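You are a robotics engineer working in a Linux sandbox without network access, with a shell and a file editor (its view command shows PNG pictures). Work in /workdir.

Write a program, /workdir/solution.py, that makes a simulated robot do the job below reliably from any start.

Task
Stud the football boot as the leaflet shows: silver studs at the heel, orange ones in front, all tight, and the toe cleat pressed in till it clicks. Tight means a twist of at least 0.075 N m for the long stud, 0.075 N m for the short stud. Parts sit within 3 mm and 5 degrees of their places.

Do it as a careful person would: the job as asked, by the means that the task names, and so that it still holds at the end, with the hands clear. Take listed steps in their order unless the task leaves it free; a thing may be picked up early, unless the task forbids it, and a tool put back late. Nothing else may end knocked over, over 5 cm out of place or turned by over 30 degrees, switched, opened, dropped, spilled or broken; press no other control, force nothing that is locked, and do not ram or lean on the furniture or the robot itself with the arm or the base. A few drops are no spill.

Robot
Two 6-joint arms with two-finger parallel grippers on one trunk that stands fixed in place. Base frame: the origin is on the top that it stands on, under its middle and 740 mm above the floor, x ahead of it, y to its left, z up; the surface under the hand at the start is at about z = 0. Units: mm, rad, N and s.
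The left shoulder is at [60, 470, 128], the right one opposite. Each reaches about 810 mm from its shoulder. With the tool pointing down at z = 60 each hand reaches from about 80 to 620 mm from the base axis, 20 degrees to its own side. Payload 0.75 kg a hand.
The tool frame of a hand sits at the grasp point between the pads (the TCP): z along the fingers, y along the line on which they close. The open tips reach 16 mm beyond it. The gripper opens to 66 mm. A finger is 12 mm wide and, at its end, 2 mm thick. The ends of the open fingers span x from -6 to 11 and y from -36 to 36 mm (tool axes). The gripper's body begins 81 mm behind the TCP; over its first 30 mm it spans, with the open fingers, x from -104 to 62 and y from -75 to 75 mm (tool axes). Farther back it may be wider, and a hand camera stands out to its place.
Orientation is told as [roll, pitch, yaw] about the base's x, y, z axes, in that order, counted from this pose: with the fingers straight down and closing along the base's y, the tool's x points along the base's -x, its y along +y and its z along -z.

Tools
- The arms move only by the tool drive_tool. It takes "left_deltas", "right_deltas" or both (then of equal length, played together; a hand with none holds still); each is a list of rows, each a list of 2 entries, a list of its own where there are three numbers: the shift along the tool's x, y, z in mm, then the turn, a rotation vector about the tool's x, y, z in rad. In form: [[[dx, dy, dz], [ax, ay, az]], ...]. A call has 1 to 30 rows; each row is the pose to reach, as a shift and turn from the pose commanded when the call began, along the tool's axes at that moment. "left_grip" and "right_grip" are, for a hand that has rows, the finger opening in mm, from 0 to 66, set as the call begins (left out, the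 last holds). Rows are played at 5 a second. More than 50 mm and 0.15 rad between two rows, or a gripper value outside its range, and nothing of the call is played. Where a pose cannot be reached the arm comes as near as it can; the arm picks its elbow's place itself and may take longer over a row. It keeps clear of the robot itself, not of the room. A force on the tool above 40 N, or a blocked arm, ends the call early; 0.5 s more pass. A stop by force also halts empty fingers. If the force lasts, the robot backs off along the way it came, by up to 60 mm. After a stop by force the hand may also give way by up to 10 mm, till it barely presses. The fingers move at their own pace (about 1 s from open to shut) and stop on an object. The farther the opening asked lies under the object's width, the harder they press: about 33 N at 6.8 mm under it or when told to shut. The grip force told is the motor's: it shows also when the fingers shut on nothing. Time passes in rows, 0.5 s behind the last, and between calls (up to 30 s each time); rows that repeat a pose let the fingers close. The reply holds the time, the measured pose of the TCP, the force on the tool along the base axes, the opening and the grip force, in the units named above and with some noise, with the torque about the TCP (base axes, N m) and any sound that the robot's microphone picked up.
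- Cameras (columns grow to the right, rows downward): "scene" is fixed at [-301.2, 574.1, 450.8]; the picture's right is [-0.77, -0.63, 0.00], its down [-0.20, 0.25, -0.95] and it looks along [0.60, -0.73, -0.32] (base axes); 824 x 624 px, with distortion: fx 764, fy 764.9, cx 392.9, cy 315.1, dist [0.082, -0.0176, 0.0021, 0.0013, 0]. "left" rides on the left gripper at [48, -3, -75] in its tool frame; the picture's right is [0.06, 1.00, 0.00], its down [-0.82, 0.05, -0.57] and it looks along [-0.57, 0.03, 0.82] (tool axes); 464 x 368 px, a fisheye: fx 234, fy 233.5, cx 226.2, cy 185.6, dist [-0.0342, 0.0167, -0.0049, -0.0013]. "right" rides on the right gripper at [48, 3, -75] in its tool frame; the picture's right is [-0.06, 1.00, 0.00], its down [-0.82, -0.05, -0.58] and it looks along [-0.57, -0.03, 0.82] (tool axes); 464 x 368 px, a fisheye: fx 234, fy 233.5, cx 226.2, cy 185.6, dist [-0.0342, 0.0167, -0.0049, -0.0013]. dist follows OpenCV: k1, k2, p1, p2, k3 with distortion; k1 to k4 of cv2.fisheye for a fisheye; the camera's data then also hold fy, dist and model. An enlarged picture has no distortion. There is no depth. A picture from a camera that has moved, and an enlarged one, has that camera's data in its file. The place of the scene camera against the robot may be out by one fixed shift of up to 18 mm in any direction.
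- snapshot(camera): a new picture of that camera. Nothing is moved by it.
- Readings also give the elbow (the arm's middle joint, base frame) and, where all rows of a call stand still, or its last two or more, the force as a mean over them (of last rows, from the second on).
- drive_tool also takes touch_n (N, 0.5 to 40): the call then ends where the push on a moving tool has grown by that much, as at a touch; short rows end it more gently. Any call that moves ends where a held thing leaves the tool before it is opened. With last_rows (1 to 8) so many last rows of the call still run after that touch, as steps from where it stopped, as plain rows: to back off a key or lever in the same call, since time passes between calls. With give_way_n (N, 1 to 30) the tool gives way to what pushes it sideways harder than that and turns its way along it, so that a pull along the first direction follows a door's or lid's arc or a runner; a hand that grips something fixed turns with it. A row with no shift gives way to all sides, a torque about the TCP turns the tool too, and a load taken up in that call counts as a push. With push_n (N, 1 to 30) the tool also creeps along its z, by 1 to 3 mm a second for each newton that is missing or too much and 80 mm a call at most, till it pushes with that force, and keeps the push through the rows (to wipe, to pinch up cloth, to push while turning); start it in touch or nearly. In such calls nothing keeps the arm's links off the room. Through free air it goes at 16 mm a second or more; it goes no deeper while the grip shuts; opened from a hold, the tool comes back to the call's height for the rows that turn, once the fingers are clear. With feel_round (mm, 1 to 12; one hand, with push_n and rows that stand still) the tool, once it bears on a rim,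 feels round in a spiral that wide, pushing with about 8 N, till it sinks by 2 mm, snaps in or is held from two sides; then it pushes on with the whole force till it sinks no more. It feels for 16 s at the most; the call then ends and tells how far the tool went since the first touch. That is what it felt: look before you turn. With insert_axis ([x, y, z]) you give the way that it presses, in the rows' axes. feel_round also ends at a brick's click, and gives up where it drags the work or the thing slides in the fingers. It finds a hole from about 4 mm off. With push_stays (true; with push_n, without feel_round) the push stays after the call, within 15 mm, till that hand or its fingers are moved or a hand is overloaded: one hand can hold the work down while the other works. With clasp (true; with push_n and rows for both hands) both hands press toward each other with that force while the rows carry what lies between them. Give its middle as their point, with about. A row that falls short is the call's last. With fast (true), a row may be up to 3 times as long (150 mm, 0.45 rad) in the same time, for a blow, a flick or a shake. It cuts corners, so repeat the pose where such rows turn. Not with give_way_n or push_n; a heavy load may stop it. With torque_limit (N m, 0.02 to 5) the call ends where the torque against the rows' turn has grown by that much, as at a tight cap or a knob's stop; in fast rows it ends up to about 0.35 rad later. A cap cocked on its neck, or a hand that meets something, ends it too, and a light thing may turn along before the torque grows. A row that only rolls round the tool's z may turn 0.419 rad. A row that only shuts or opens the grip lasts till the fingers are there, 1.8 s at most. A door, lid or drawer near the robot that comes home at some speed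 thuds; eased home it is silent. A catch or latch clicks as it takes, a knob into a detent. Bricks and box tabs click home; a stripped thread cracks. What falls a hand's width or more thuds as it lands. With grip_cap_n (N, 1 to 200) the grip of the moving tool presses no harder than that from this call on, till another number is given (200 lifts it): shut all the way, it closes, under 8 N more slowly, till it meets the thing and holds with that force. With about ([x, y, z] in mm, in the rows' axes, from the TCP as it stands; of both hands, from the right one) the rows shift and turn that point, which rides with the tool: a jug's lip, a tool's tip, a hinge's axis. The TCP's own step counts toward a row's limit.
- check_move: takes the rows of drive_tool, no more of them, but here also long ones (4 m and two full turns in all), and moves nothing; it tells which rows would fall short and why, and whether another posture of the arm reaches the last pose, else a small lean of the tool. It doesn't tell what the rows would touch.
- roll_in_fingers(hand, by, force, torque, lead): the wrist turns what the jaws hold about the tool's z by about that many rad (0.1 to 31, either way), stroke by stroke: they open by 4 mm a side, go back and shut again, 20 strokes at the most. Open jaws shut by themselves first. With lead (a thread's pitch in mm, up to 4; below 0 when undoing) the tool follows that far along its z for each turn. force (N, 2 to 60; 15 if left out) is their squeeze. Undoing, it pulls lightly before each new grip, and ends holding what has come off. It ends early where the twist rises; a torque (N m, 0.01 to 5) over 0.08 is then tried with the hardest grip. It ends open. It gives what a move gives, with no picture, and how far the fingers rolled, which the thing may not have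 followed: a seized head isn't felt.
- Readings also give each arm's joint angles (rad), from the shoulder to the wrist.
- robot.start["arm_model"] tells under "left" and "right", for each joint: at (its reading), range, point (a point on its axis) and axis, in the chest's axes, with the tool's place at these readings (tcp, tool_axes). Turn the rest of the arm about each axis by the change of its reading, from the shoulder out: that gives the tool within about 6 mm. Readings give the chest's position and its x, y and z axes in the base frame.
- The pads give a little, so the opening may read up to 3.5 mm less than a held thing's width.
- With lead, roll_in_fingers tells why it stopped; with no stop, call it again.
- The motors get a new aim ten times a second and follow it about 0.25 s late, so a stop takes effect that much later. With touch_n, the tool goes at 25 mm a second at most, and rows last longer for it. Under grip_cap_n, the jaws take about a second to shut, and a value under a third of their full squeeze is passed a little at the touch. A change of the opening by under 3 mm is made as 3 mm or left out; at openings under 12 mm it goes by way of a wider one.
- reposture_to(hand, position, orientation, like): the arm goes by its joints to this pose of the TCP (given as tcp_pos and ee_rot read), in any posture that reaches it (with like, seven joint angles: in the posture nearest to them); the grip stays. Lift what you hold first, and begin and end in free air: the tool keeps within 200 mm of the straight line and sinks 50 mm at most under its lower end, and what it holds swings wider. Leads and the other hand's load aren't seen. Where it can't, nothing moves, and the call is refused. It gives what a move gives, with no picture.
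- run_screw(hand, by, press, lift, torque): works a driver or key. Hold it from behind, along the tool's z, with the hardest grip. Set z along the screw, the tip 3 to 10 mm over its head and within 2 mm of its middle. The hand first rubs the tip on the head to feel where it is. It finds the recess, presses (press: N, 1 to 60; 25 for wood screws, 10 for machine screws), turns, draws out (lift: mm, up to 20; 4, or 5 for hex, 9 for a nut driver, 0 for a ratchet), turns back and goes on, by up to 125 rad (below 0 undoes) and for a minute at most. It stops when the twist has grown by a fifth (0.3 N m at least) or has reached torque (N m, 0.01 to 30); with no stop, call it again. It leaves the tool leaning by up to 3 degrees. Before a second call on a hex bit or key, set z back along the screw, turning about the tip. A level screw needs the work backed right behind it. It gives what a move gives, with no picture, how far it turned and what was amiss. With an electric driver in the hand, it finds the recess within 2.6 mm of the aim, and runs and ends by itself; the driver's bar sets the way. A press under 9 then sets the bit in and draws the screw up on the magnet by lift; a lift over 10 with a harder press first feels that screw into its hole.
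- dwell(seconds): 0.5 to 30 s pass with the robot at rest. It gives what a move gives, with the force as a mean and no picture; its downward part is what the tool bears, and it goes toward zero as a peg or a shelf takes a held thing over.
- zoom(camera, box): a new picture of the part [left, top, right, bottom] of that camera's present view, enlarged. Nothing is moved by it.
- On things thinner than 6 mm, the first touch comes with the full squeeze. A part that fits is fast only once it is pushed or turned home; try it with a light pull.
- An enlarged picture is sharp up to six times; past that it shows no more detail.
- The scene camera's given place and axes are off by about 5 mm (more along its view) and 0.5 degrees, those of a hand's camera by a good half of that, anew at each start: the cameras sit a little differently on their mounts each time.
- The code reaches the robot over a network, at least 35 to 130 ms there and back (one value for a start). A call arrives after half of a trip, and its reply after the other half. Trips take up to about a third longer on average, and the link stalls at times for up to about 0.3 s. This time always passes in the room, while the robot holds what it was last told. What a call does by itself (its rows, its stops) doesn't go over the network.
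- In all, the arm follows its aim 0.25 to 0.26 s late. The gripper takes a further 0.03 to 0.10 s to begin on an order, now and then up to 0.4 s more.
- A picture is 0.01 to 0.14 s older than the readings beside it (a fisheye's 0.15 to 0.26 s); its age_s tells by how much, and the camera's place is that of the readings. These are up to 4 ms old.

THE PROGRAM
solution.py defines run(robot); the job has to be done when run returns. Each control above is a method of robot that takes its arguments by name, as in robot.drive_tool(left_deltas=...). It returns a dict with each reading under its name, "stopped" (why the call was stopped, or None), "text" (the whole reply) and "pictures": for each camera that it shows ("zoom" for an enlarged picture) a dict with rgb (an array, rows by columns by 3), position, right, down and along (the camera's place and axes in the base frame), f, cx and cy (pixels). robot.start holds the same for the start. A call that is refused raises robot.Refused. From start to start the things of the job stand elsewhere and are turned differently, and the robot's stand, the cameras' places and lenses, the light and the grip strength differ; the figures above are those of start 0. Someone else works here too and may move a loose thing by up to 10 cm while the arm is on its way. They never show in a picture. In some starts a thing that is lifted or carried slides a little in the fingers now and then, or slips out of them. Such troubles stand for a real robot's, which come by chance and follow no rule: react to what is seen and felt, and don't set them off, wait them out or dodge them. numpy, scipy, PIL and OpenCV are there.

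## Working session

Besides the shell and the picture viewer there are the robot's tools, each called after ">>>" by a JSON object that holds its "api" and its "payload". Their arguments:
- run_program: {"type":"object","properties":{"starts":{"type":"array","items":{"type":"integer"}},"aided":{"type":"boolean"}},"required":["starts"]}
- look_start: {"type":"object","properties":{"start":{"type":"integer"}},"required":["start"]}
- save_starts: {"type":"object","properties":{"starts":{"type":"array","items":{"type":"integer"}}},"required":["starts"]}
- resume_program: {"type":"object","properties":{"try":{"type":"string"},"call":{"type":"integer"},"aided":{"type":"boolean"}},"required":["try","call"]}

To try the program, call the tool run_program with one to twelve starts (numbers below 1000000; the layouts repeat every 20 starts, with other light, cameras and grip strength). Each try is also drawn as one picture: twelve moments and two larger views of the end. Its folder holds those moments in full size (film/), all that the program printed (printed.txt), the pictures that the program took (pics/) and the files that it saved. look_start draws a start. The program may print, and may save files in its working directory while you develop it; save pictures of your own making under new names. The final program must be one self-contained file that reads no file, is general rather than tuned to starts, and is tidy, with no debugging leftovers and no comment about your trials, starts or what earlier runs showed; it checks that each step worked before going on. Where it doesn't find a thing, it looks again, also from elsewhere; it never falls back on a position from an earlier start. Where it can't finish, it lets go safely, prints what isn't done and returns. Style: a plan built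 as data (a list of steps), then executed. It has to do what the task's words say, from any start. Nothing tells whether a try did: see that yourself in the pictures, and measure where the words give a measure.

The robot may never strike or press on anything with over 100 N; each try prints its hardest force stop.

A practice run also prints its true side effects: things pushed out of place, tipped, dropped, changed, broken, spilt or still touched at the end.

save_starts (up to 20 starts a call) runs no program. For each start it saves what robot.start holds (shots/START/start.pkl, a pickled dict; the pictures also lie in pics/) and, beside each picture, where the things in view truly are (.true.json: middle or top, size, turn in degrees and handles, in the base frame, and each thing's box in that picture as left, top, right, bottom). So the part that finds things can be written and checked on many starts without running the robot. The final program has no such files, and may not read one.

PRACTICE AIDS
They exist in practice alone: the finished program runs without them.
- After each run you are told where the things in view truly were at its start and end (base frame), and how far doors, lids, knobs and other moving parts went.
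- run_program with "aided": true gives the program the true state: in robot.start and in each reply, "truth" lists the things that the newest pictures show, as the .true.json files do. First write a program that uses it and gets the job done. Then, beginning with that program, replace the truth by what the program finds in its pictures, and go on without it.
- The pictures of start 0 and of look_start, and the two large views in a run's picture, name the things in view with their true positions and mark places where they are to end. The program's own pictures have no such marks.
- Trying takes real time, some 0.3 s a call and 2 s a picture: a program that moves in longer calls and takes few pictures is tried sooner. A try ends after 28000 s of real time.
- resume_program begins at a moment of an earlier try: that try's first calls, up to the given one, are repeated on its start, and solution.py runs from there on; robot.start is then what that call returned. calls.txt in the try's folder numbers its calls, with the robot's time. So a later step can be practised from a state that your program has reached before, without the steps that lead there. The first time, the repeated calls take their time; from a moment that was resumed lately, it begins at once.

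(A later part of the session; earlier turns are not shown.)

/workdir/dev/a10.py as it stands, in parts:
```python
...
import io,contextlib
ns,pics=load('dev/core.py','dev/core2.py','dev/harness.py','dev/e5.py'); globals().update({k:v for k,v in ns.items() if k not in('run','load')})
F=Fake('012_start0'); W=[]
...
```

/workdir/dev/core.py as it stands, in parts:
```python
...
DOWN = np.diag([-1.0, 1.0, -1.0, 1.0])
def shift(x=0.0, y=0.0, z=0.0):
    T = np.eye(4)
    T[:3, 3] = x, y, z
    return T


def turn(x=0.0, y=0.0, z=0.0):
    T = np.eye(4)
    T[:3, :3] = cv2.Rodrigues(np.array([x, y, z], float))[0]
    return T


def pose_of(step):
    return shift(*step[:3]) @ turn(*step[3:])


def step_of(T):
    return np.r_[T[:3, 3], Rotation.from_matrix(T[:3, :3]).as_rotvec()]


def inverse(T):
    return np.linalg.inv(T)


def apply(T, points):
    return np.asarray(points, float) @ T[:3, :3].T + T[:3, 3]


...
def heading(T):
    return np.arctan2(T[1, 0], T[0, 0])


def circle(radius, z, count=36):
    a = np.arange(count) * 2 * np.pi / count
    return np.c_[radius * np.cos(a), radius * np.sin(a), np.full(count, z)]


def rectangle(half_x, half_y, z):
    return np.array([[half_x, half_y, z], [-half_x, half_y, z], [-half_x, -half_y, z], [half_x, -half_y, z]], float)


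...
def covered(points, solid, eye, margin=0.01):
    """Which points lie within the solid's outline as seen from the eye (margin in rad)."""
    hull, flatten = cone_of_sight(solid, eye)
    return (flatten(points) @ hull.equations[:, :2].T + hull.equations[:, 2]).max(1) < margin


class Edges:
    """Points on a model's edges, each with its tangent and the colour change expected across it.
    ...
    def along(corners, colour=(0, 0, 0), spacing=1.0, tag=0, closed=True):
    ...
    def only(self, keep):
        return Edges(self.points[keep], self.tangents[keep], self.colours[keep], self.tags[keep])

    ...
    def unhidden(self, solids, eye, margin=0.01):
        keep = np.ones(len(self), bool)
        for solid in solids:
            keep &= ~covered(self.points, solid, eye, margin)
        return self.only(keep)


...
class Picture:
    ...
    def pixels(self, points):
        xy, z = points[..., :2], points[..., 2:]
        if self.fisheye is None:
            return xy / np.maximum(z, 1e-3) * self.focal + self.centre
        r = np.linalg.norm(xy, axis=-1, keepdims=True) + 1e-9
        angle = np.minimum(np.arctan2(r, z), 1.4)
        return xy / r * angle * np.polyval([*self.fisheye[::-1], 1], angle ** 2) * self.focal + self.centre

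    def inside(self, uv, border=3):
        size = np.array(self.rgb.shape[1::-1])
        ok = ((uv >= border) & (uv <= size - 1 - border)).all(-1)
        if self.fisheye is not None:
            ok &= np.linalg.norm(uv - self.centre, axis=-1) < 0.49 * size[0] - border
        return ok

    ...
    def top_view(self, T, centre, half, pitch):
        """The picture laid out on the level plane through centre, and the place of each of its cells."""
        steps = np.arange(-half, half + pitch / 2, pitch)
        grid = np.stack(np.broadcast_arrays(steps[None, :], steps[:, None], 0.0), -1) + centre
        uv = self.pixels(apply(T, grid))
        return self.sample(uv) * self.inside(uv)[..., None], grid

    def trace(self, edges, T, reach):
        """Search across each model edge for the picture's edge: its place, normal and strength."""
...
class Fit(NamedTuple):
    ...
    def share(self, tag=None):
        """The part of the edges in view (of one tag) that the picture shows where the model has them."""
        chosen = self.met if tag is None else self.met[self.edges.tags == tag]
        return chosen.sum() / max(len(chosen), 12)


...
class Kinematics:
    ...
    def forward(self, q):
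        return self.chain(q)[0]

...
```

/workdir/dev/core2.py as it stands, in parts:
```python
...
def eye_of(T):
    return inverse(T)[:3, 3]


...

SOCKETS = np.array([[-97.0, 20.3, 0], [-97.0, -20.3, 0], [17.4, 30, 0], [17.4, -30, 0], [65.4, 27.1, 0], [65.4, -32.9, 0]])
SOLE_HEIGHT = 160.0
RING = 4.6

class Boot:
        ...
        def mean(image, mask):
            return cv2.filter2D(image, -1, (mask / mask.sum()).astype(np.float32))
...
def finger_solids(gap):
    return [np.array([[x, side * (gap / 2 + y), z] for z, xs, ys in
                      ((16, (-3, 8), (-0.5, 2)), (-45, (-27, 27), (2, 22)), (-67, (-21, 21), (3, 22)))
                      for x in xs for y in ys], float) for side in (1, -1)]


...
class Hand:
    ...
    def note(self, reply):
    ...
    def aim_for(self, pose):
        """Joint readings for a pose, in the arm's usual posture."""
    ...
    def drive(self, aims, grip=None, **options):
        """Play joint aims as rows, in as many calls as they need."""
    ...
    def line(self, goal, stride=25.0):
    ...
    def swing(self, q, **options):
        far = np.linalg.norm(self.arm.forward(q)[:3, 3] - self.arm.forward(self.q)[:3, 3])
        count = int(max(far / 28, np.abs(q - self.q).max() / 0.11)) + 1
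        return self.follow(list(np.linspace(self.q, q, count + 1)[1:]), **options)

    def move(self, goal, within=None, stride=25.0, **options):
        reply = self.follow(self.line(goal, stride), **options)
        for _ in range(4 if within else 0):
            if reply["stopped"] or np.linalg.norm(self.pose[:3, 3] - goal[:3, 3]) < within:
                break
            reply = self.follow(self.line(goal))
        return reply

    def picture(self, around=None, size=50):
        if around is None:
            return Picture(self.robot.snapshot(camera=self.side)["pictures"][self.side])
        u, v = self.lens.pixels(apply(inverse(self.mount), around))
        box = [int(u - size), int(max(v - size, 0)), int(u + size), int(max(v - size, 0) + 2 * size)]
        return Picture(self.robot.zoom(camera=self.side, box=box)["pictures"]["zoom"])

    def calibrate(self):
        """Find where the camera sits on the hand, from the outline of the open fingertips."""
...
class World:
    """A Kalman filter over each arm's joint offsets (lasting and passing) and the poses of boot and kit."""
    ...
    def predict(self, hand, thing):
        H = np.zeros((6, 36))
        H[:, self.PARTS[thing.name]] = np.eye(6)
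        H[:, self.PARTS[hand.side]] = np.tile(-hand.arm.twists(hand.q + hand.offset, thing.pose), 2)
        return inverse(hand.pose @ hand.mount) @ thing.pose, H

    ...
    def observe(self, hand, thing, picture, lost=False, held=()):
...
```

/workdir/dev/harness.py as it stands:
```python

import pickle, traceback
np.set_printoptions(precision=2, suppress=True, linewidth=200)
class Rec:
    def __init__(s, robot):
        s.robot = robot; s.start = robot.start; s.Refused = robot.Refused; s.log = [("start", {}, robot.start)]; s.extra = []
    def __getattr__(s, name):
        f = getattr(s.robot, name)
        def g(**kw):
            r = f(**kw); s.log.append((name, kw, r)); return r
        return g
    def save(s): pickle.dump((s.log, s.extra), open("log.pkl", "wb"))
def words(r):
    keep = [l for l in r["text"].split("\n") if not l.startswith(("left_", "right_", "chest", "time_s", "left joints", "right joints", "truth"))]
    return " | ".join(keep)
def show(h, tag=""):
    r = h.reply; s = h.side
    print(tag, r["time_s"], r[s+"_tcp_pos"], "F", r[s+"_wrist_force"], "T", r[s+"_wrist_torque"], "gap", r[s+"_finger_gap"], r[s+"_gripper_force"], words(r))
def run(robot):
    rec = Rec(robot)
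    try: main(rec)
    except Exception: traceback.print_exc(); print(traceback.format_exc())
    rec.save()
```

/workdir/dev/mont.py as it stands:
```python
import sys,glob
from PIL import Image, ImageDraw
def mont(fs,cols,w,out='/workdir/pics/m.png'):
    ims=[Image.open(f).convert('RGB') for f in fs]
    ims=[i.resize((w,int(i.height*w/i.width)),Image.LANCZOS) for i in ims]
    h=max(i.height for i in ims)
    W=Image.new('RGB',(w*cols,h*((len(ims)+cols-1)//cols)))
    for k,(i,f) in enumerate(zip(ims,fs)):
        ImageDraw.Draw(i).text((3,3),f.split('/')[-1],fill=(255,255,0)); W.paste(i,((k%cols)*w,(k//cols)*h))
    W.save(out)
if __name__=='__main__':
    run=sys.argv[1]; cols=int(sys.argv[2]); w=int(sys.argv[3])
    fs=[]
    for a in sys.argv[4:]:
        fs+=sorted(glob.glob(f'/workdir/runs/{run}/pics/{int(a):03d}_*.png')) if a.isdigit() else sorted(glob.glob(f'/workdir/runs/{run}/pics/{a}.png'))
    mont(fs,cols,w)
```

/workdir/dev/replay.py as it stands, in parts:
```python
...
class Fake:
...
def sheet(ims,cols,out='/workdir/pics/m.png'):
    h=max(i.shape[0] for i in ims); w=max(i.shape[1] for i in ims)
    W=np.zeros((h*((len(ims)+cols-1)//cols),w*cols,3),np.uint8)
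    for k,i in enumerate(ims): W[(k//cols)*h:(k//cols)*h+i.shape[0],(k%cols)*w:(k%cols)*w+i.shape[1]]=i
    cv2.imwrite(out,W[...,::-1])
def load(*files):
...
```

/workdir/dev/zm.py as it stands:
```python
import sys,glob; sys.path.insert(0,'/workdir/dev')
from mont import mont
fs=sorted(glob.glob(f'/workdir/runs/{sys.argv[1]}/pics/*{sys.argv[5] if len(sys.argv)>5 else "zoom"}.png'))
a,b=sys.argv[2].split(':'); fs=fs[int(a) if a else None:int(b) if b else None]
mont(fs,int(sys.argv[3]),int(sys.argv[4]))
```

```bash
cd /workdir && python3 - <<'E'
import json,glob,numpy as np,pickle
out={}
for s in range(20):
    T=[]
    for f in glob.glob(f'shots/{s}/pics/*.true.json'): T+=json.load(open(f))['things']
    b=[t for t in T if 'boot' in t['name']]; k=[t for t in T if 'kit' in t['name']] or [dict(centre=[0,0,0],yaw=-90)]
    b=b[0];k=k[0]; out[s]=(b['centre'],b['yaw'],k['centre'],k['yaw']+90)
    if s<10: continue
    c=np.array(b['centre'][:2]); y=np.radians(b['yaw']); R=np.array([[np.cos(y),-np.sin(y)],[np.sin(y),np.cos(y)]])
    S=(np.array([[-97.0, 20.3], [-97.0, -20.3], [17.4, 30], [17.4, -30], [65.4, 27.1], [65.4, -32.9],[105,-3]])*1.04+[4,0])@R.T+c
    dl=np.linalg.norm(S-[60,470],axis=1); dr=np.linalg.norm(S-[60,-470],axis=1)
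    print(s,c,b['yaw'],k['centre'][:2],'supply',np.r_[dl[:2],dr[2:]].round().astype(int),'near',np.minimum(dl,dr).round().astype(int),'both',np.maximum(dl,dr)[:6].min().round())
    if k['centre'][0]==0: print([(t['name'],t['centre']) for t in T])
json.dump(out,open('dev/layouts.json','w'))
st=pickle.load(open('shots/0/start.pkl','rb')); print(st['arm_model']['left']['range'])
E
```

```text
10 [268. -46.] 52.0 [0, 0] supply [594 627 501 489 549 538 583] near [384 373 501 489 498 538 512] both 518.0
[('mounted football boot', [268.0, -46.0, 85.0]), ('long stud', [305.0, 190.0, 25.0]), ('long stud', [245.0, 190.0, 25.0]), ('short stud', [320.0, -230.0, 23.0]), ('short stud', [265.0, -230.0, 23.0]), ('short stud', [320.0, -285.0, 23.0]), ('short stud', [265.0, -285.0, 23.0]), ('toe cleat', [210.0, -258.0, 24.0]), ('mounted football boot', [268.0, -46.0, 85.0]), ('long stud', [305.0, 190.0, 25.0]), ('long stud', [245.0, 190.0, 25.0]), ('short stud', [320.0, -230.0, 23.0]), ('short stud', [265.0, -230.0, 23.0]), ('short stud', [320.0, -285.0, 23.0]), ('short stud', [265.0, -285.0, 23.0]), ('toe cleat', [210.0, -258.0, 24.0]), ('mounted football boot', [268.0, -46.0, 85.0]), ('long stud', [305.0, 190.0, 25.0]), ('long stud', [245.0, 190.0, 25.0]), ('short stud', [320.0, -230.0, 23.0]), ('short stud', [265.0, -230.0, 23.0]), ('short stud', [320.0, -285.0, 23.0]), ('short stud', [265.0, -285.0, 23.0]), ('toe cleat', [210.0, -258.0, 24.0])]
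11 [224. -97.] -179.0 [274.0, -24.0] supply [642 603 370 428 356 416 378] near [440 474 370 428 356 416 378] both 542.0
12 [302.  94.] -141.0 [325.0, 75.0] supply [468 426 580 610 537 570 518] near [468 426 481 419 488 428 470] both 537.0
13 [277.  84.] 9.0 [275.0, -25.0] supply [398 440 633 580 657 607 657] near [398 440 422 480 448 503 496] both 533.0
14 [258.  37.] -5.0 [275.0, -25.0] supply [417 457 581 521 595 538 583] near [417 457 461 514 493 538 543] both 504.0
15 [222.  35.] -13.0 [225.0, -25.0] supply [399 438 564 502 569 508 548] near [399 438 452 502 486 508 537] both 502.0
16 [219.   7.] 46.0 [225.0, -25.0] supply [524 558 537 511 580 556 606] near [429 407 452 508 435 494 453] both 511.0
17 [249. -11.] -171.0 [275.0, -25.0] supply [566 526 458 513 437 495 451] near [537 526 458 482 437 472 451] both 495.0
18 [233. -57.] 162.0 [275.0, -25.0] supply [632 602 415 478 420 482 456] near [446 486 415 478 420 482 456] both 486.0
19 [240. 109.] -57.0 [274.0, 71.0] supply [305 311 617 568 587 535 538] near [305 311 423 430 473 480 516] both 535.0
[[-3.05433, 3.05433], [-1.81514, 1.22173], [0.0, 0.0], [0.03491, 3.10669], [-3.05433, 3.05433], [-1.8326, 2.19911], [-3.05433, 3.05433]]
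```

```bash
cd /workdir && python3 - <<'E'
s=open('dev/core2.py').read()
s=s.replace("[65.4, -32.9, 0]])","[65.4, -32.9, 0]]) * 1.035 + [3.5, 0, 0]").replace("SOLE_HEIGHT = 160.0","SOLE_HEIGHT = 163.0").replace("RING = 4.6","RING = 4.8")
open('dev/core2.py','w').write(s)
E
cat > dev/e7.py <<'E'
import time
def tru(r, name="stud"):
    return [(t["centre"], t["yaw"], t["tilt"]) for t in r.get("truth", []) if name in t["name"] and "kit" not in t["name"] and "leaf" not in t["name"] and t["centre"][2] > 50]
def main(robot):
    w = World(robot)
    for h in w.hands.values(): h.calibrate()
    h = w.hands["left"]; h.swing(h.aim_for(shift(250, 300, 300) @ DOWN))
    h = w.hands["right"]; w.kit.side = "right"
    h.swing(h.aim_for(shift(240, -210, 260) @ turn(0,0,1.57) @ shift(40,0,0) @ DOWN))
    f = w.observe(h, w.kit, h.picture(), lost=True)
    h.swing(h.aim_for(shift(230, -20, 270) @ turn(0,0,1.0) @ DOWN))
    f = w.observe(h, w.boot, h.picture(), lost=True)
    stud = lambda z: w.kit.pose @ shift(45, -205, 20 + z) @ DOWN @ shift(0, 0, -16)
    h.swing(h.aim_for(stud(200)), grip=30)
    Z = lambda: h.picture(np.array([2,0,14.]), 45)
    for z in (90, 22, 2.5):
        h.move(stud(z), within=1.5)
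        f = w.observe(h, w.kit, h.picture())
    print("kit", f and f.share(), step_of(inverse(stud(2.5)) @ h.pose))
    Z()
    h.drive([h.q]*3, grip=5); show(h, "grip")
    h.move(stud(200))
    sock = lambda z: w.boot.pose @ shift(*SOCKETS[5]) @ turn(0,0,-heading(w.boot.pose)+1.2) @ shift(0,0,z) @ DOWN @ shift(0,0,-16)
    def T(tag):
        r = robot.snapshot(camera="right"); show(h, tag); print("    ", h.q[5], step_of(inverse(sock(0)) @ h.pose)[:3], tru(r), tru(r,"boot"), round(time.time()-t0)); Z()
    t0 = time.time()
    for z in (60, 25, 13):
        h.move(sock(z), within=1.)
        f = w.observe(h, w.boot, h.picture())
    T("above")
    h.move(sock(10.5), within=.6)
    h.move(sock(6.5), stride=1.5); T("6.5")
    h.drive([h.q]*2, grip=25); T("open")
    def roll(to, rate=0.41, wait=2, **options):
        n = int(abs(to - h.q[5]) / rate) + 1
        by = (to - h.q[5])
        rows = [[[0,0,0],[0,0,0]]]*wait + [[[0,0,0],[0,0,float(by*(k+1)/n)]] for k in range(n)]
        g = options.pop("grip")
        return h.note(robot.drive_tool(right_deltas=rows, right_grip=g, **options))
    phase = h.q[5]
    lo = -2.95 + (phase + 2.95) % (np.pi/3); hi = lo + np.pi/3*int((2.95-lo)/(np.pi/3))
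    print(lo, hi)
    for k in range(12):
        roll(lo, grip=25)
        if k in (0, 3, 6): T("back")
        r = roll(hi, grip=0, grip_cap_n=10, torque_limit=0.08, wait=4, rate=0.41 if k < 6 else 0.25); show(h, "fwd %.2f" % h.q[5])
        if r["stopped"]: break
    T("stopped")
    for lim in (0.1, 0.12):
        h.drive([h.q]*2, grip=25)
        roll(h.q[5]-np.pi/3, grip=25)
        r = roll(h.q[5]+0.8, grip=0, grip_cap_n=200, torque_limit=lim, wait=4, rate=0.04); T("tight")
    h.drive([h.q]*2, grip=25); T("open")
    for z in (20, 45):
        h.move(sock(z), grip=66); T("up")
    for x, y, z, yaw in ((70, 0, 60, 0), (70, 0, 60, 1.57), (70, 0, 60, 3.14), (70, 0, 60, -1.57), (-20, 0, 70, 0)):
        q = h.aim_for(w.boot.pose @ shift(x, y, z + 16) @ turn(0,0,yaw) @ DOWN)
        if q is None or abs(q[5]) > 3: continue
        h.swing(q); w.observe(h, w.boot, h.picture())
        for p in ([112, -3, 0], SOCKETS[5], SOCKETS[4]):
            try: h.picture(apply(inverse(h.pose) @ w.boot.pose, p), 45)
            except robot.Refused: pass
    print("calls", len(robot.log))
E
cat dev/core.py dev/core2.py dev/harness.py dev/e7.py > solution.py
```

```text
(no output)
```

>>> {"api": "run_program", "payload": {"starts": [0], "aided": true}}

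```text
start 0: the program ran to its end; ended at 209 s after 125 calls; force stops 2, the hardest at 48 N; side effects: none; picture: runs/013_start0/film.png
truly, at the start (base frame, mm): mounted football boot middle [220.0, 5.0, 85.0], turned -65.0 degrees; long stud middle [255.0, 240.0, 25.0], turned -90.0 degrees; long stud middle [195.0, 240.0, 25.0], turned -90.0 degrees; short stud middle [270.0, -180.0, 23.0], turned -90.0 degrees; short stud middle [215.0, -180.0, 23.0], turned -90.0 degrees; short stud middle [270.0, -235.0, 23.0], turned -90.0 degrees; short stud middle [215.0, -235.0, 23.0], turned -90.0 degrees; toe cleat middle [160.0, -207.0, 24.0], turned -90.0 degrees; stud kit board middle [225.0, 25.0, 10.0], turned -90.0 degrees; stud leaflet middle [520.0, 25.0, 133.0], turned -90.0 degrees
truly, at the end (base frame, mm): mounted football boot middle [220.0, 5.0, 85.0], turned -65.0 degrees; long stud middle [255.0, 240.0, 25.0], turned -90.0 degrees; long stud middle [195.0, 240.0, 25.0], turned -90.0 degrees; short stud middle [270.0, -180.0, 23.0], turned -90.0 degrees; short stud middle [215.0, -180.0, 23.0], turned -90.0 degrees; short stud middle [270.0, -235.0, 23.0], turned -90.0 degrees; short stud middle [215.0, -235.0, 23.0], turned -90.0 degrees; toe cleat middle [160.0, -207.0, 24.0], turned -90.0 degrees; stud kit board middle [225.0, 25.0, 10.0], turned -90.0 degrees; stud leaflet middle [520.0, 25.0, 133.0], turned -90.0 degrees
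t 48 N
fwd 2.05 85.7 [213.4, -68.8, 188.2] F [-1.3, -0.8, -0.8] T [0.0, -0.02, 0.06] gap 0.0 19.6 stops so far: 2, the hardest at 48 N
fwd 2.05 94.0 [214.0, -68.5, 188.2] F [1.8, 5.5, 3.6] T [-0.22, 0.01, 0.02] gap 0.0 11.2 stops so far: 2, the hardest at 48 N
back 97.6 [213.6, -68.8, 188.0] F [-0.9, -2.0, -1.1] T [0.23, -0.04, 0.01] gap 25.2 0.0 stops so far: 2, the hardest at 48 N
     -2.094417495330735 [ 0.2   1.   -9.47] [] [([220.0, 5.0, 85.0], -65.0, 0)] 62
fwd 2.05 103.9 [213.3, -68.6, 188.4] F [-0.6, 0.4, 0.6] T [-0.08, 0.0, 0.03] gap 0.0 18.9 stops so far: 2, the hardest at 48 N
fwd 2.05 113.5 [214.1, -68.9, 188.4] F [0.7, 2.0, 1.2] T [-0.06, 0.04, 0.06] gap 0.0 19.1 stops so far: 2, the hardest at 48 N
fwd 2.05 123.1 [214.0, -68.7, 188.3] F [-0.8, 0.6, -1.2] T [0.06, -0.05, -0.02] gap 0.0 17.4 stops so far: 2, the hardest at 48 N
fwd 2.05 132.7 [213.9, -69.3, 188.4] F [-0.3, 1.0, 0.8] T [-0.12, 0.01, 0.01] gap 0.0 19.7 stops so far: 2, the hardest at 48 N
fwd 2.05 142.3 [213.7, -69.0, 188.4] F [0.5, 1.0, 1.0] T [-0.13, 0.09, -0.03] gap 0.0 0.0 stops so far: 2, the hardest at 48 N
fwd 2.05 151.9 [213.8, -69.1, 188.4] F [0.9, 1.6, 0.3] T [-0.07, 0.07, 0.02] gap 0.0 19.6 stops so far: 2, the hardest at 48 N
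stopped 151.9 [213.8, -69.1, 188.4] F [0.9, 1.6, 0.3] T [-0.07, 0.07, 0.02] gap 0.0 19.6 stops so far: 2, the hardest at 48 N
     2.049011705332098 [ 0.41  0.7  -9.87] [] [([220.0, 5.0, 85.0], -65.0, 0)] 103
tight 161.4 [214.4, -68.8, 188.1] F [0.0, 0.4, -0.9] T [0.13, 0.01, 0.01] gap 0.0 26.1 stops so far: 2, the hardest at 48 N
     1.8082714556326214 [-0.09  0.25 -9.57] [] [([220.0, 5.0, 85.0], -65.0, 0)] 110
tight 170.4 [213.9, -68.9, 188.0] F [0.8, 0.0, 0.4] T [0.09, 0.04, 0.04] gap 0.0 25.9 stops so far: 2, the hardest at 48 N
     1.558349436334564 [ 0.18  0.68 -9.47] [] [([220.0, 5.0, 85.0], -65.0, 0)] 117
open 171.9 [214.0, -69.0, 188.0] F [0.1, -0.7, -0.6] T [0.15, -0.01, 0.01] gap 25.2 0.0 stops so far: 2, the hardest at 48 N
     1.5580392284315907 [ 0.24  0.55 -9.47] [] [([220.0, 5.0, 85.0], -65.0, 0)] 119
up 176.2 [215.2, -69.2, 197.1] F [2.0, 3.3, 1.2] T [-0.19, 0.01, 0.03] gap 66.0 0.0 stops so far: 2, the hardest at 48 N
     -0.015077509336415156 [  0.02  -0.69 -18.66] [] [([220.0, 5.0, 85.0], -65.0, 0)] 123
up 177.8 [214.1, -68.4, 220.4] F [0.5, -0.5, -1.4] T [0.14, -0.02, 0.02] gap 66.0 0.1 stops so far: 2, the hardest at 48 N
     -0.02585188304997586 [ -0.29   0.51 -41.91] [] [([220.0, 5.0, 85.0], -65.0, 0)] 125
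calls 126
```

```bash
cd /workdir; cut -c1-220 runs/013_start0/printed.txt | head -22; python3 dev/zm.py 013_start0 4: 7 270
```

```text
kit 1.0 [ -5.27   7.95 -46.22  -0.06  -0.04  -0.05]
grip 20.8 [273.1, -168.5, 83.7] F [0.7, 0.0, -0.1] T [0.06, 0.04, -0.02] gap 6.1 0.0 stops so far: 2, the hardest at 48 N
above 37.6 [214.5, -69.2, 190.7] F [2.4, 5.8, 1.4] T [-0.16, 0.16, -0.02] gap 6.1 0.2 stops so far: 2, the hardest at 48 N
     -0.021414346970185242 [  0.26   0.   -12.21] [] [([220.0, 5.0, 85.0], -65.0, 0)] 14
6.5 43.1 [213.9, -68.8, 185.7] F [-1.1, -1.8, -1.5] T [0.15, -0.13, 0.05] gap 6.1 0.1 stops so far: 2, the hardest at 48 N
     -0.020328007357647258 [ 0.09  0.73 -7.19] [] [([220.0, 5.0, 85.0], -65.0, 0)] 19
open 44.8 [214.4, -69.1, 185.8] F [0.6, 2.2, 0.8] T [-0.02, 0.05, 0.02] gap 25.2 0.0 stops so far: 2, the hardest at 48 N
     -0.021401873501955614 [ 0.19  0.15 -7.3 ] [] [([220.0, 5.0, 85.0], -65.0, 0)] 21
-2.115796975895151 2.0729932288912396
back 47.1 [214.0, -69.1, 186.0] F [-0.6, -2.2, -2.1] T [0.26, 0.0, 0.02] gap 25.2 0.0 stops so far: 2, the hardest at 48 N
     -2.1003488530798418 [ 0.33  0.52 -7.51] [] [([220.0, 5.0, 85.0], -65.0, 0)] 23
fwd 2.04 52.0 [213.7, -68.8, 186.3] F [1.4, 3.3, 1.7] T [-0.18, 0.11, 0.04] gap 0.0 19.3 stops so far: 2, the hardest at 48 N
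fwd 2.05 60.3 [213.9, -68.7, 186.8] F [2.0, 3.9, 1.7] T [-0.2, 0.01, 0.02] gap 0.0 19.6 stops so far: 2, the hardest at 48 N
fwd 2.04 68.7 [213.7, -68.8, 187.4] F [0.7, 2.4, 1.5] T [-0.19, 0.04, 0.02] gap 0.0 19.5 stops so far: 2, the hardest at 48 N
back 72.2 [213.7, -68.7, 187.6] F [0.2, -0.5, 0.1] T [-0.04, 0.08, -0.03] gap 25.2 0.0 stops so far: 2, the hardest at 48 N
     -2.084828951212172 [ 0.07  0.94 -9.09] [] [([220.0, 5.0, 85.0], -65.0, 0)] 43
fwd 2.05 77.1 [214.1, -68.4, 188.0] F [1.8, 5.1, 3.4] T [-0.2, 0.08, -0.01] gap 0.0 11.2 stops so far: 2, the hardest at 48 N
fwd 2.05 85.7 [213.4, -68.8, 188.2] F [-1.3, -0.8, -0.8] T [0.0, -0.02, 0.06] gap 0.0 19.6 stops so far: 2, the hardest at 48 N
fwd 2.05 94.0 [214.0, -68.5, 188.2] F [1.8, 5.5, 3.6] T [-0.22, 0.01, 0.02] gap 0.0 11.2 stops so far: 2, the hardest at 48 N
back 97.6 [213.6, -68.8, 188.0] F [-0.9, -2.0, -1.1] T [0.23, -0.04, 0.01] gap 25.2 0.0 stops so far: 2, the hardest at 48 N
     -2.094417495330735 [ 0.2   1.   -9.47] [] [([220.0, 5.0, 85.0], -65.0, 0)] 62
fwd 2.05 103.9 [213.3, -68.6, 188.4] F [-0.6, 0.4, 0.6] T [-0.08, 0.0, 0.03] gap 0.0 18.9 stops so far: 2, the hardest at 48 N
```

View /workdir/pics/m.png

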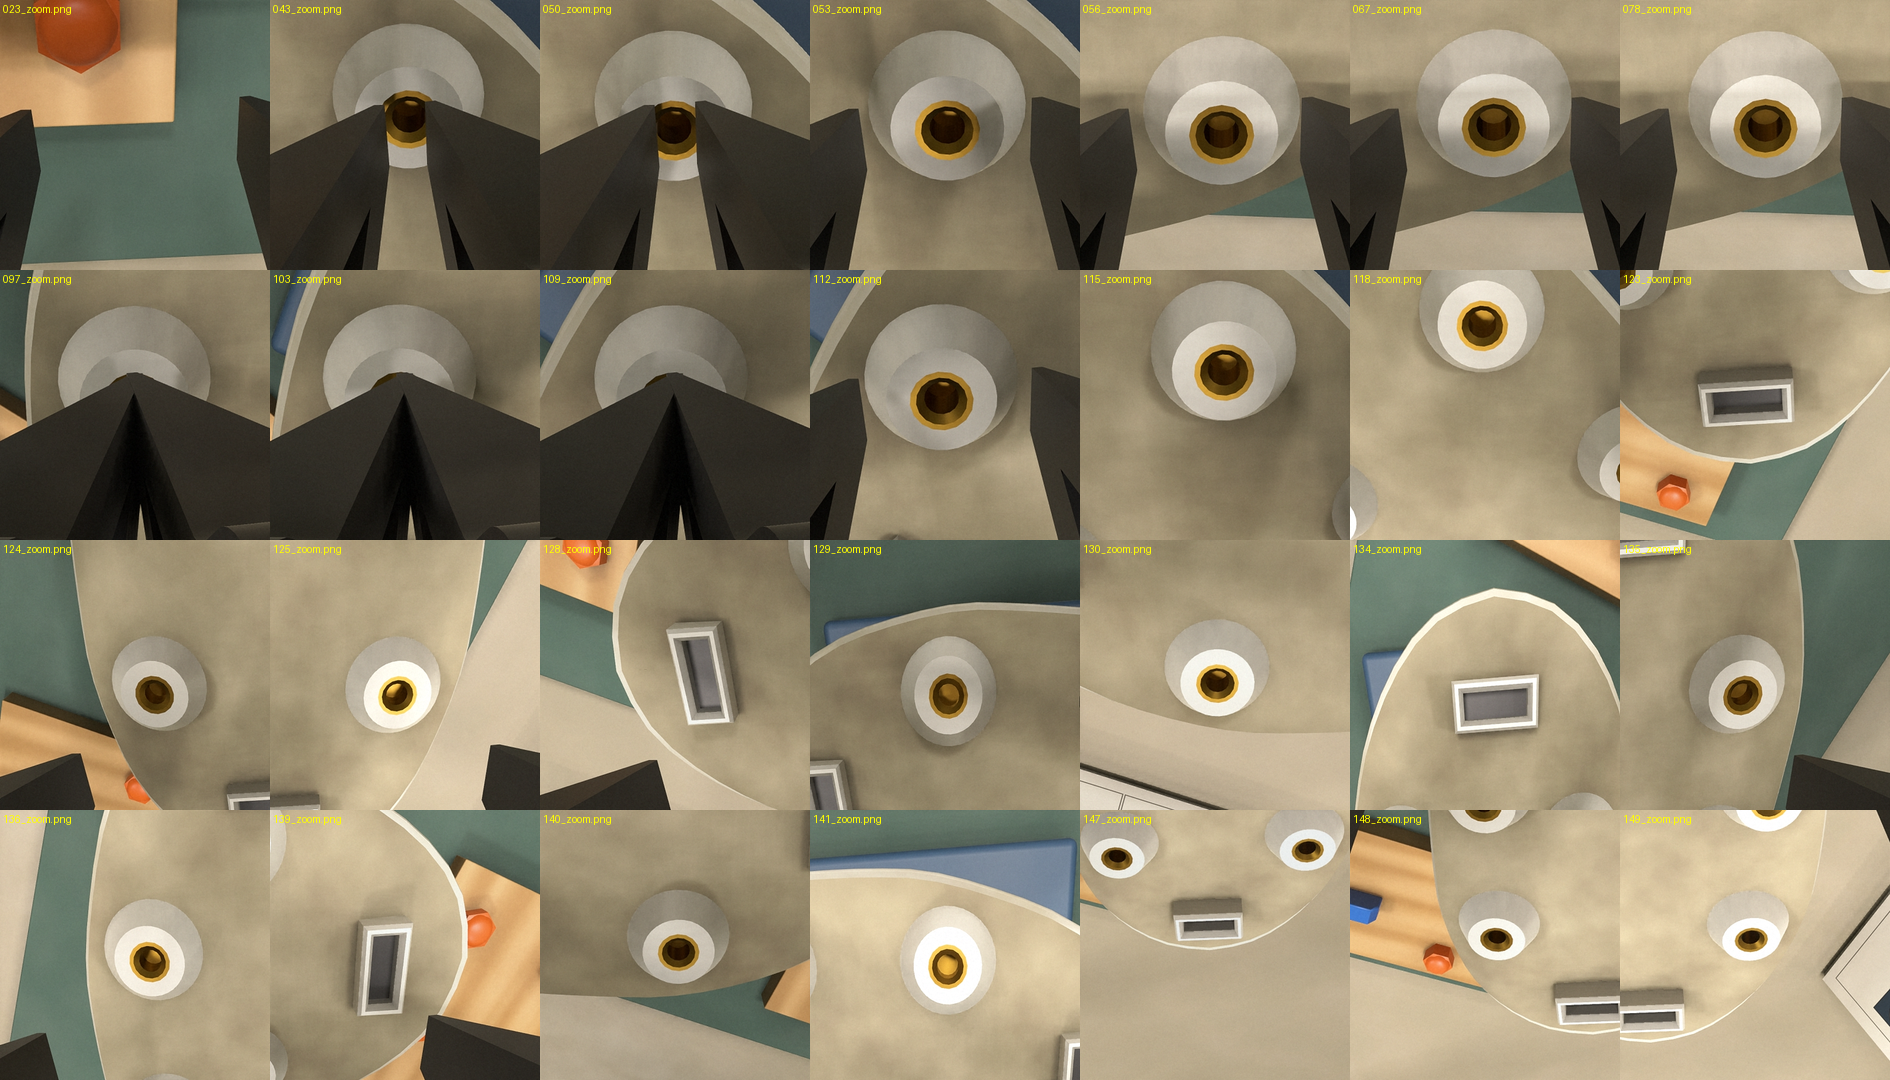

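```bash
cd /workdir && cat > dev/a11.py <<'E'
import sys; sys.path.insert(0,'/workdir/dev')
from replay import *
import io,contextlib
ns,pics=load('dev/core.py','dev/core2.py','dev/harness.py','dev/e7.py'); globals().update({k:v for k,v in ns.items() if k not in('run','load')})
F=Fake('013_start0'); W=[]; shots=[]
i0=World.__init__
def init(s,r): i0(s,r); W.append(s)
World.__init__=init
p0=Hand.picture
def picture(s,*a,**k):
    p=p0(s,*a,**k); shots.append([p,s.q.copy(),s.gap,F.i,None]); 
    if W: shots[-1][4]=W[0].predict(s,W[0].boot)[0]
    return p
Hand.picture=picture
o0=World.observe
def obs(s,hand,thing,pic,**k):
    f=o0(s,hand,thing,pic,**k); shots[-1][4]=s.predict(hand,s.boot)[0]; return f
World.observe=obs
with contextlib.redirect_stdout(io.StringIO()):
    try: ns['main'](F)
    except StopIteration as e: print(e,file=sys.stderr)
h=W[0].hands['right']
pickle.dump([(dict(rgb=p.rgb.astype(np.uint8),f=p.focal[0],fy=p.focal[1],cx=p.centre[0],cy=p.centre[1],right=[1,0,0],down=[0,1,0],along=[0,0,1],position=[0,0,0],**({} if p.fisheye is None else dict(model='fisheye',dist=p.fisheye))),h.arm.forward(q+h.offset)@h.mount,gap,i,T,h.mount) for p,q,gap,i,T in shots],open('/tmp/boot013.pkl','wb'))
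ims=[]
for p,q,gap,i,T in shots:
    if p.fisheye is not None and i>95 or (p.fisheye is not None and 10<i<18):
        v,g=p.top_view(T,np.array([0,0,-8.]),160,.35); v=v[200:-200].astype(np.uint8).copy()
        for x in range(-140,141,20): cv2.line(v,(int((x+160)/.35),0),(int((x+160)/.35),600),(0,255,255) if x else (255,0,0),1)
        for y in range(-60,61,20): cv2.line(v,(0,int((y+160)/.35)-200),(999,int((y+160)/.35)-200),(0,255,255) if y else (255,0,0),1)
        ims.append(v[::-1])
sheet(ims[-6:],2); print(len(ims))
E
python3 dev/a11.py
```

```text
8
```

View /workdir/pics/m.png

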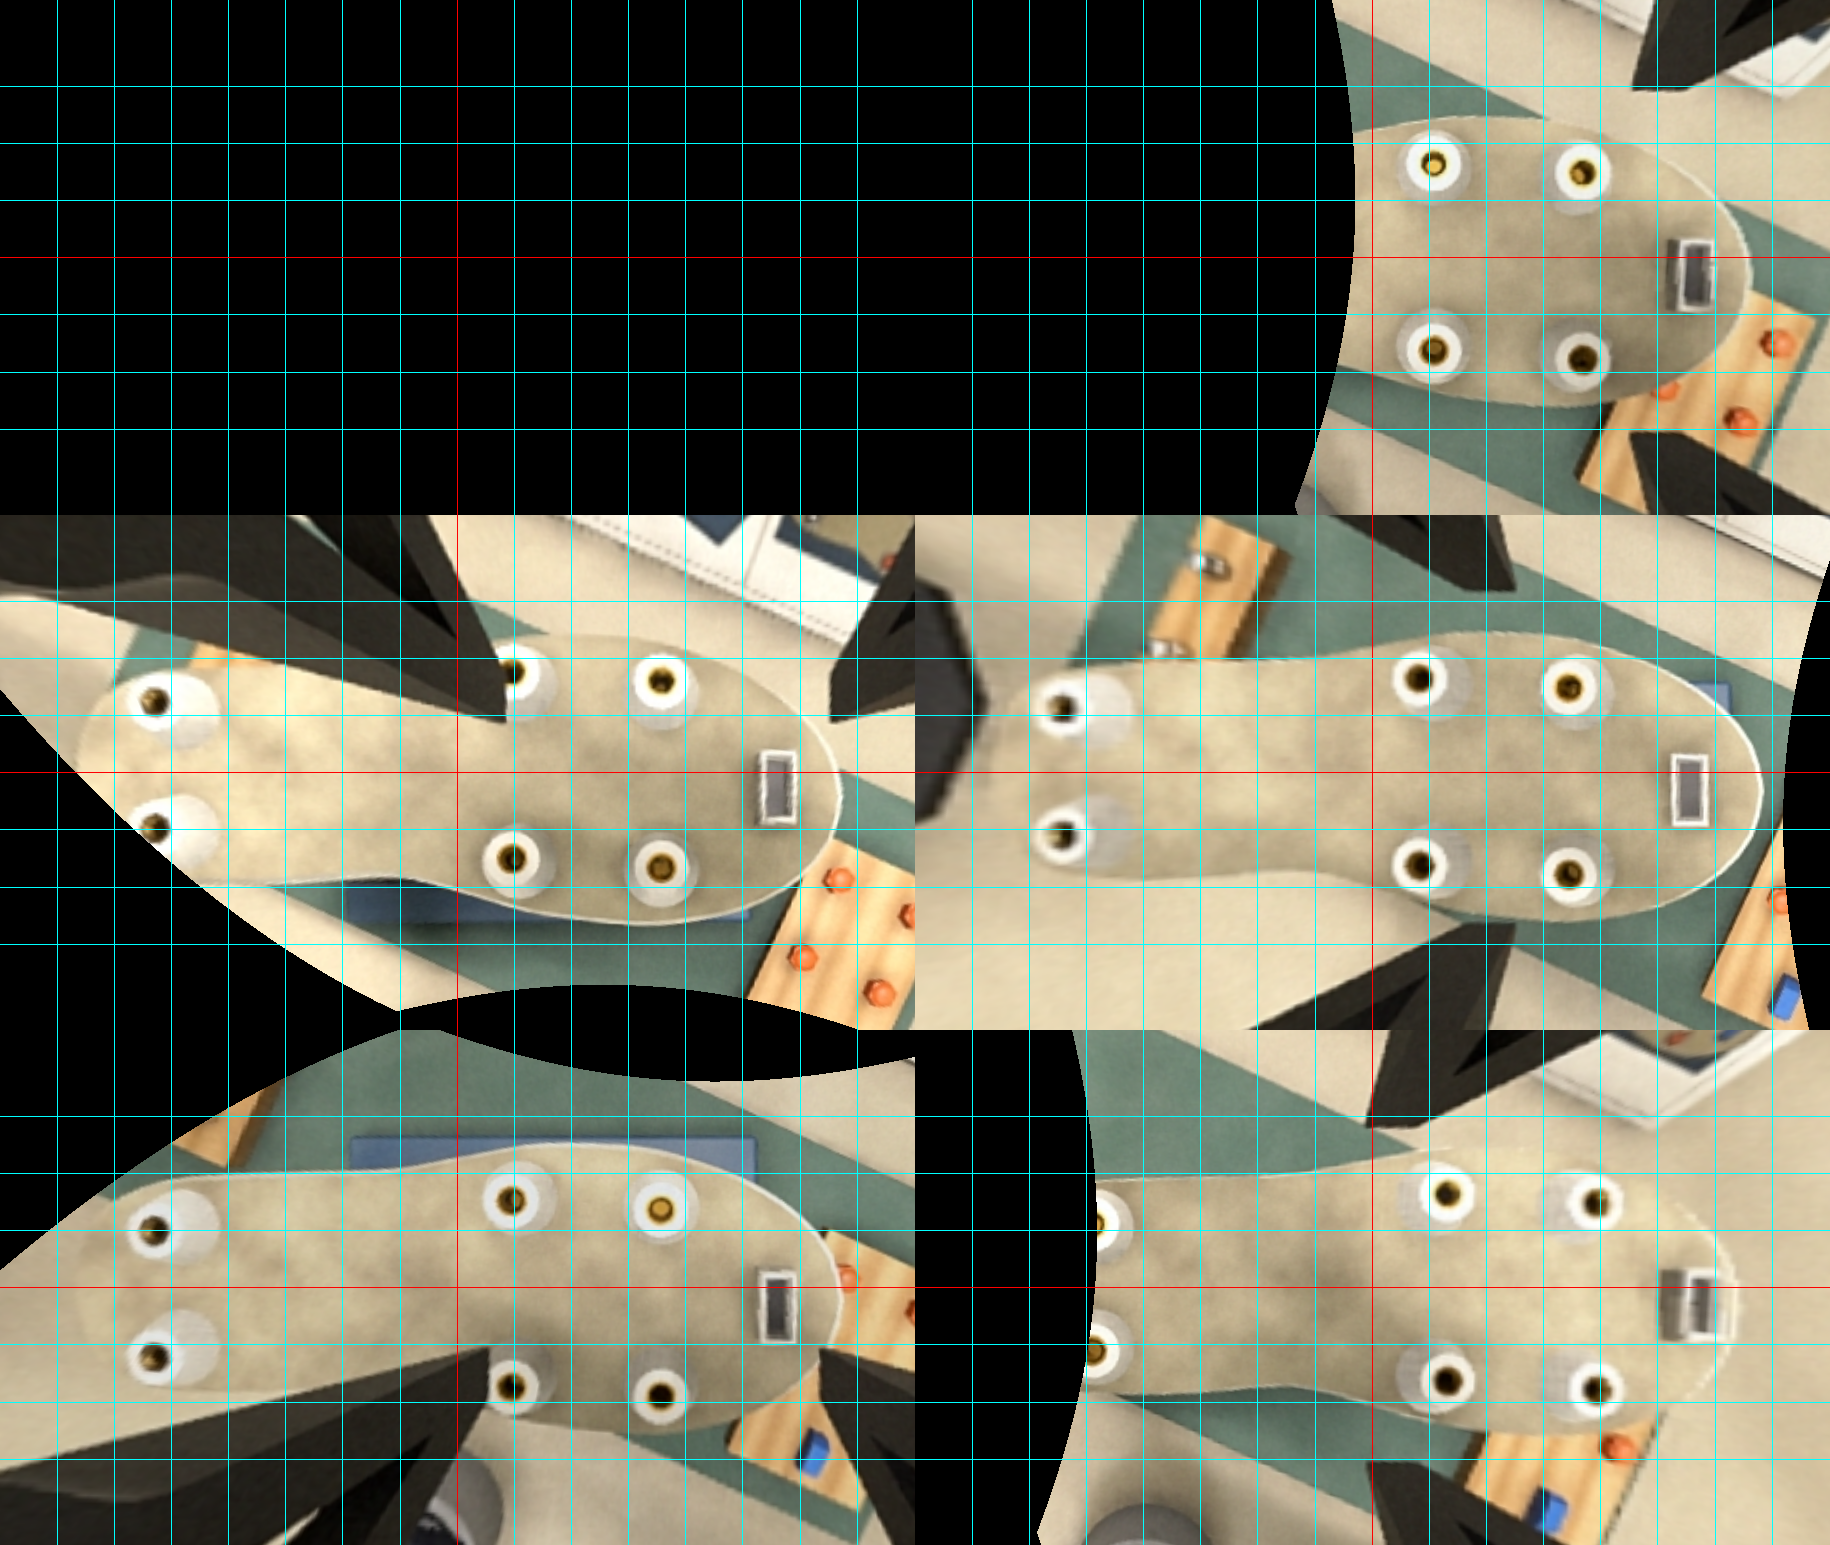

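```bash
cd /workdir && cat > dev/a12.py <<'E'
import sys; sys.path.insert(0,'/workdir/dev')
from replay import *
from scipy.optimize import least_squares
from scipy.sparse import lil_matrix
ns,_=load('dev/core.py','dev/core2.py'); globals().update(ns)
np.set_printoptions(precision=2,suppress=True,linewidth=200)
D=pickle.load(open('/tmp/boot013.pkl','rb'))
views=[];poses=[];cams=[]
for d,cam,gap,i,T,M in D:
    if T is None or i<28 and not 10<i<14: continue
    p=Picture(d)
    if not cams or np.abs(cams[-1]-cam).max()>.5 or p.fisheye is not None: cams.append(cam); poses.append(T)
    views.append((p,len(poses)-1,gap,M))
P=np.r_[SOCKETS[:,:2].ravel(),4.9,9.1,13.2,-8,111,-6,0,6,12.3,1.2]
a=np.arange(40)*np.pi/20; C=np.c_[np.cos(a),np.sin(a),0*a]; Tn=np.c_[-np.sin(a),np.cos(a),0*a]
sq=Edges.along(rectangle(1,1,0),spacing=.2); keep=np.abs(sq.points[:,:2]).min(1)<.75; sq=sq.only(keep)
def model(P):
    pts=[]
    for k in range(6):
        c=np.r_[P[2*k:2*k+2],0]
        pts+=[C*P[12]+c,C*P[13]+c,C*P[14]+c+[0,0,P[15]]]
    pts+=[sq.points*[P[19],P[20],0]+P[16:19],sq.points*[P[19]-P[21],P[20]-P[21],0]+P[16:19]]
    return np.vstack(pts)
tan=np.vstack([Tn]*18+[sq.tangents]*2); col=np.array(([(0,0,1)]*40+[(-.6,-.6,-.6)]*40+[(.6,0,-1)]*40)*6+[(-.6,-.6,-.6)]*len(sq)+[(.6,.6,.6)]*len(sq),float)
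kind=np.array(([0]*40+[1]*40+[2]*40)*6+[3]*len(sq)+[4]*len(sq))
P0=P.copy()
for reach in (8,5,3,2.5,2):
    data=[]
    for p,j,gap,M in views:
        T=poses[j]; E=Edges(model(P),tan,col,np.arange(len(kind))); eye=eye_of(T)
        E=E.unhidden([apply(inverse(M@T),s) for s in finger_solids(gap)],eye,.02)
        for k in range(6):
            c=np.r_[P[2*k:2*k+2],0]; E=E.only(~((kind[E.tags]==2)&covered(E.points,circle(P[13],0)+c,eye,.002)))
        E=E.only(p.inside(p.pixels(apply(T,E.points))))
        if p.fisheye is not None: E=E.only(np.isin(kind[E.tags],(0,2)))
        if len(E)<6: continue
        f,n,s=p.trace(E,T,reach*(2 if p.fisheye is None else .8)); ok=s>4
        data.append((p,j,E.tags[ok],f[ok],n[ok]))
    def res(x):
        X=model(x[:22]); out=[]
        for p,j,t,f,n in data:
            out.append(((p.pixels(apply(poses[j]@pose_of(x[24+6*j:30+6*j]),X[t]))-f)*n).sum(1)+(0 if p.fisheye is None else np.where(kind[t]==0,x[22],x[23])))
        out.append((x[24:].reshape(-1,6)/[3,3,3,.02,.02,.02]).ravel()*.3)
        out.append([(x[0]+x[2]+x[8]+x[10]-P0[[0,2,8,10]].sum())*10,(x[1]+x[3])*10,(x[5]+x[7])*10,(x[8]+x[10]-x[0]-x[2]-(P0[8]+P0[10]-P0[0]-P0[2]))*10])
        return np.concatenate(out)
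    s=least_squares(res,np.r_[P,0,0,np.zeros(6*len(poses))],loss='cauchy',f_scale=reach/4,max_nfev=6,x_scale='jac')
    P=s.x[:22]; poses=[T@pose_of(s.x[24+6*j:30+6*j]) for j,T in enumerate(poses)]
    print(reach,np.median(np.abs(s.fun)),len(s.fun),s.x[22:24])
print(P[:12].reshape(6,2),P[12:])
A=np.array([eye_of(T) for T in poses]); B=np.array([c[:3,3] for c in cams])
print(np.c_[A,B,B[:,2]-A[:,2]]); print('z slope',np.polyfit(A[:,2],B[:,2],1))
a,b=A[:,0]+1j*A[:,1],B[:,0]+1j*B[:,1]; a-=a.mean(); b-=b.mean(); print('xy scale',abs((a.conj()*b).sum())/(abs(a)**2).sum()*100)
E
time python3 dev/a12.py
```

```text
8 0.6993830151958718 5197 [-0.14 -0.04]
5 0.39682649930704894 5158 [-0.6  -0.08]
3 0.310234849905169 5155 [-0.7  -0.08]
2.5 0.3027610873576384 5129 [-0.73 -0.05]
2 0.3449283310714194 5102 [0. 0.]
[[-96.66  20.87]
 [-96.76 -21.15]
 [ 21.87  30.56]
 [ 21.82 -31.42]
 [ 71.3   27.38]
 [ 71.33 -34.53]] [  5.11   8.98  13.18  -8.26 111.1   -6.64  -2.85   5.72  11.71   1.06]
[[  47.4   -39.44  180.82  203.61  -53.68  342.71  161.88]
 [  97.29  -70.36  114.47  198.45 -114.53  277.11  162.64]
 [ 102.15  -68.27  100.58  198.61 -114.89  263.92  163.34]
 [ 100.94  -69.36   95.6   197.91 -114.82  258.67  163.07]
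 [  86.52    8.36   96.54  261.83  -71.6   259.66  163.13]
 [  88.37    7.26   97.33  261.56  -72.1   261.25  163.93]
 [ 242.3  -191.4   264.78  190.58  -38.71  261.8    -2.98]
 [-248.47   90.77   84.61  183.11  -45.77  261.29  176.68]
 [  23.34  -67.01   92.17  176.63  -55.26  261.11  168.93]
 [ 100.07  -68.46  107.49  198.92 -114.36  270.56  163.07]
 [ 100.49  -68.54  130.66  198.63 -114.2   293.71  163.05]
 [  23.23   -0.43  152.92  229.58  -17.92  315.88  162.96]
 [  68.99  -44.31  146.14  207.59  -76.03  308.52  162.38]
 [ 117.03   -0.33  147.98  266.55 -100.68  311.22  163.24]
 [  71.7    44.96  147.03  288.54  -43.2   310.66  163.63]
 [ -68.82    2.5   149.58  192.16   67.25  312.7   163.12]]
z slope [  0.26 252.  ]
xy scale 24.42494125705004
real	0m5.071s
user	0m7.357s
sys	0m0.238s
```

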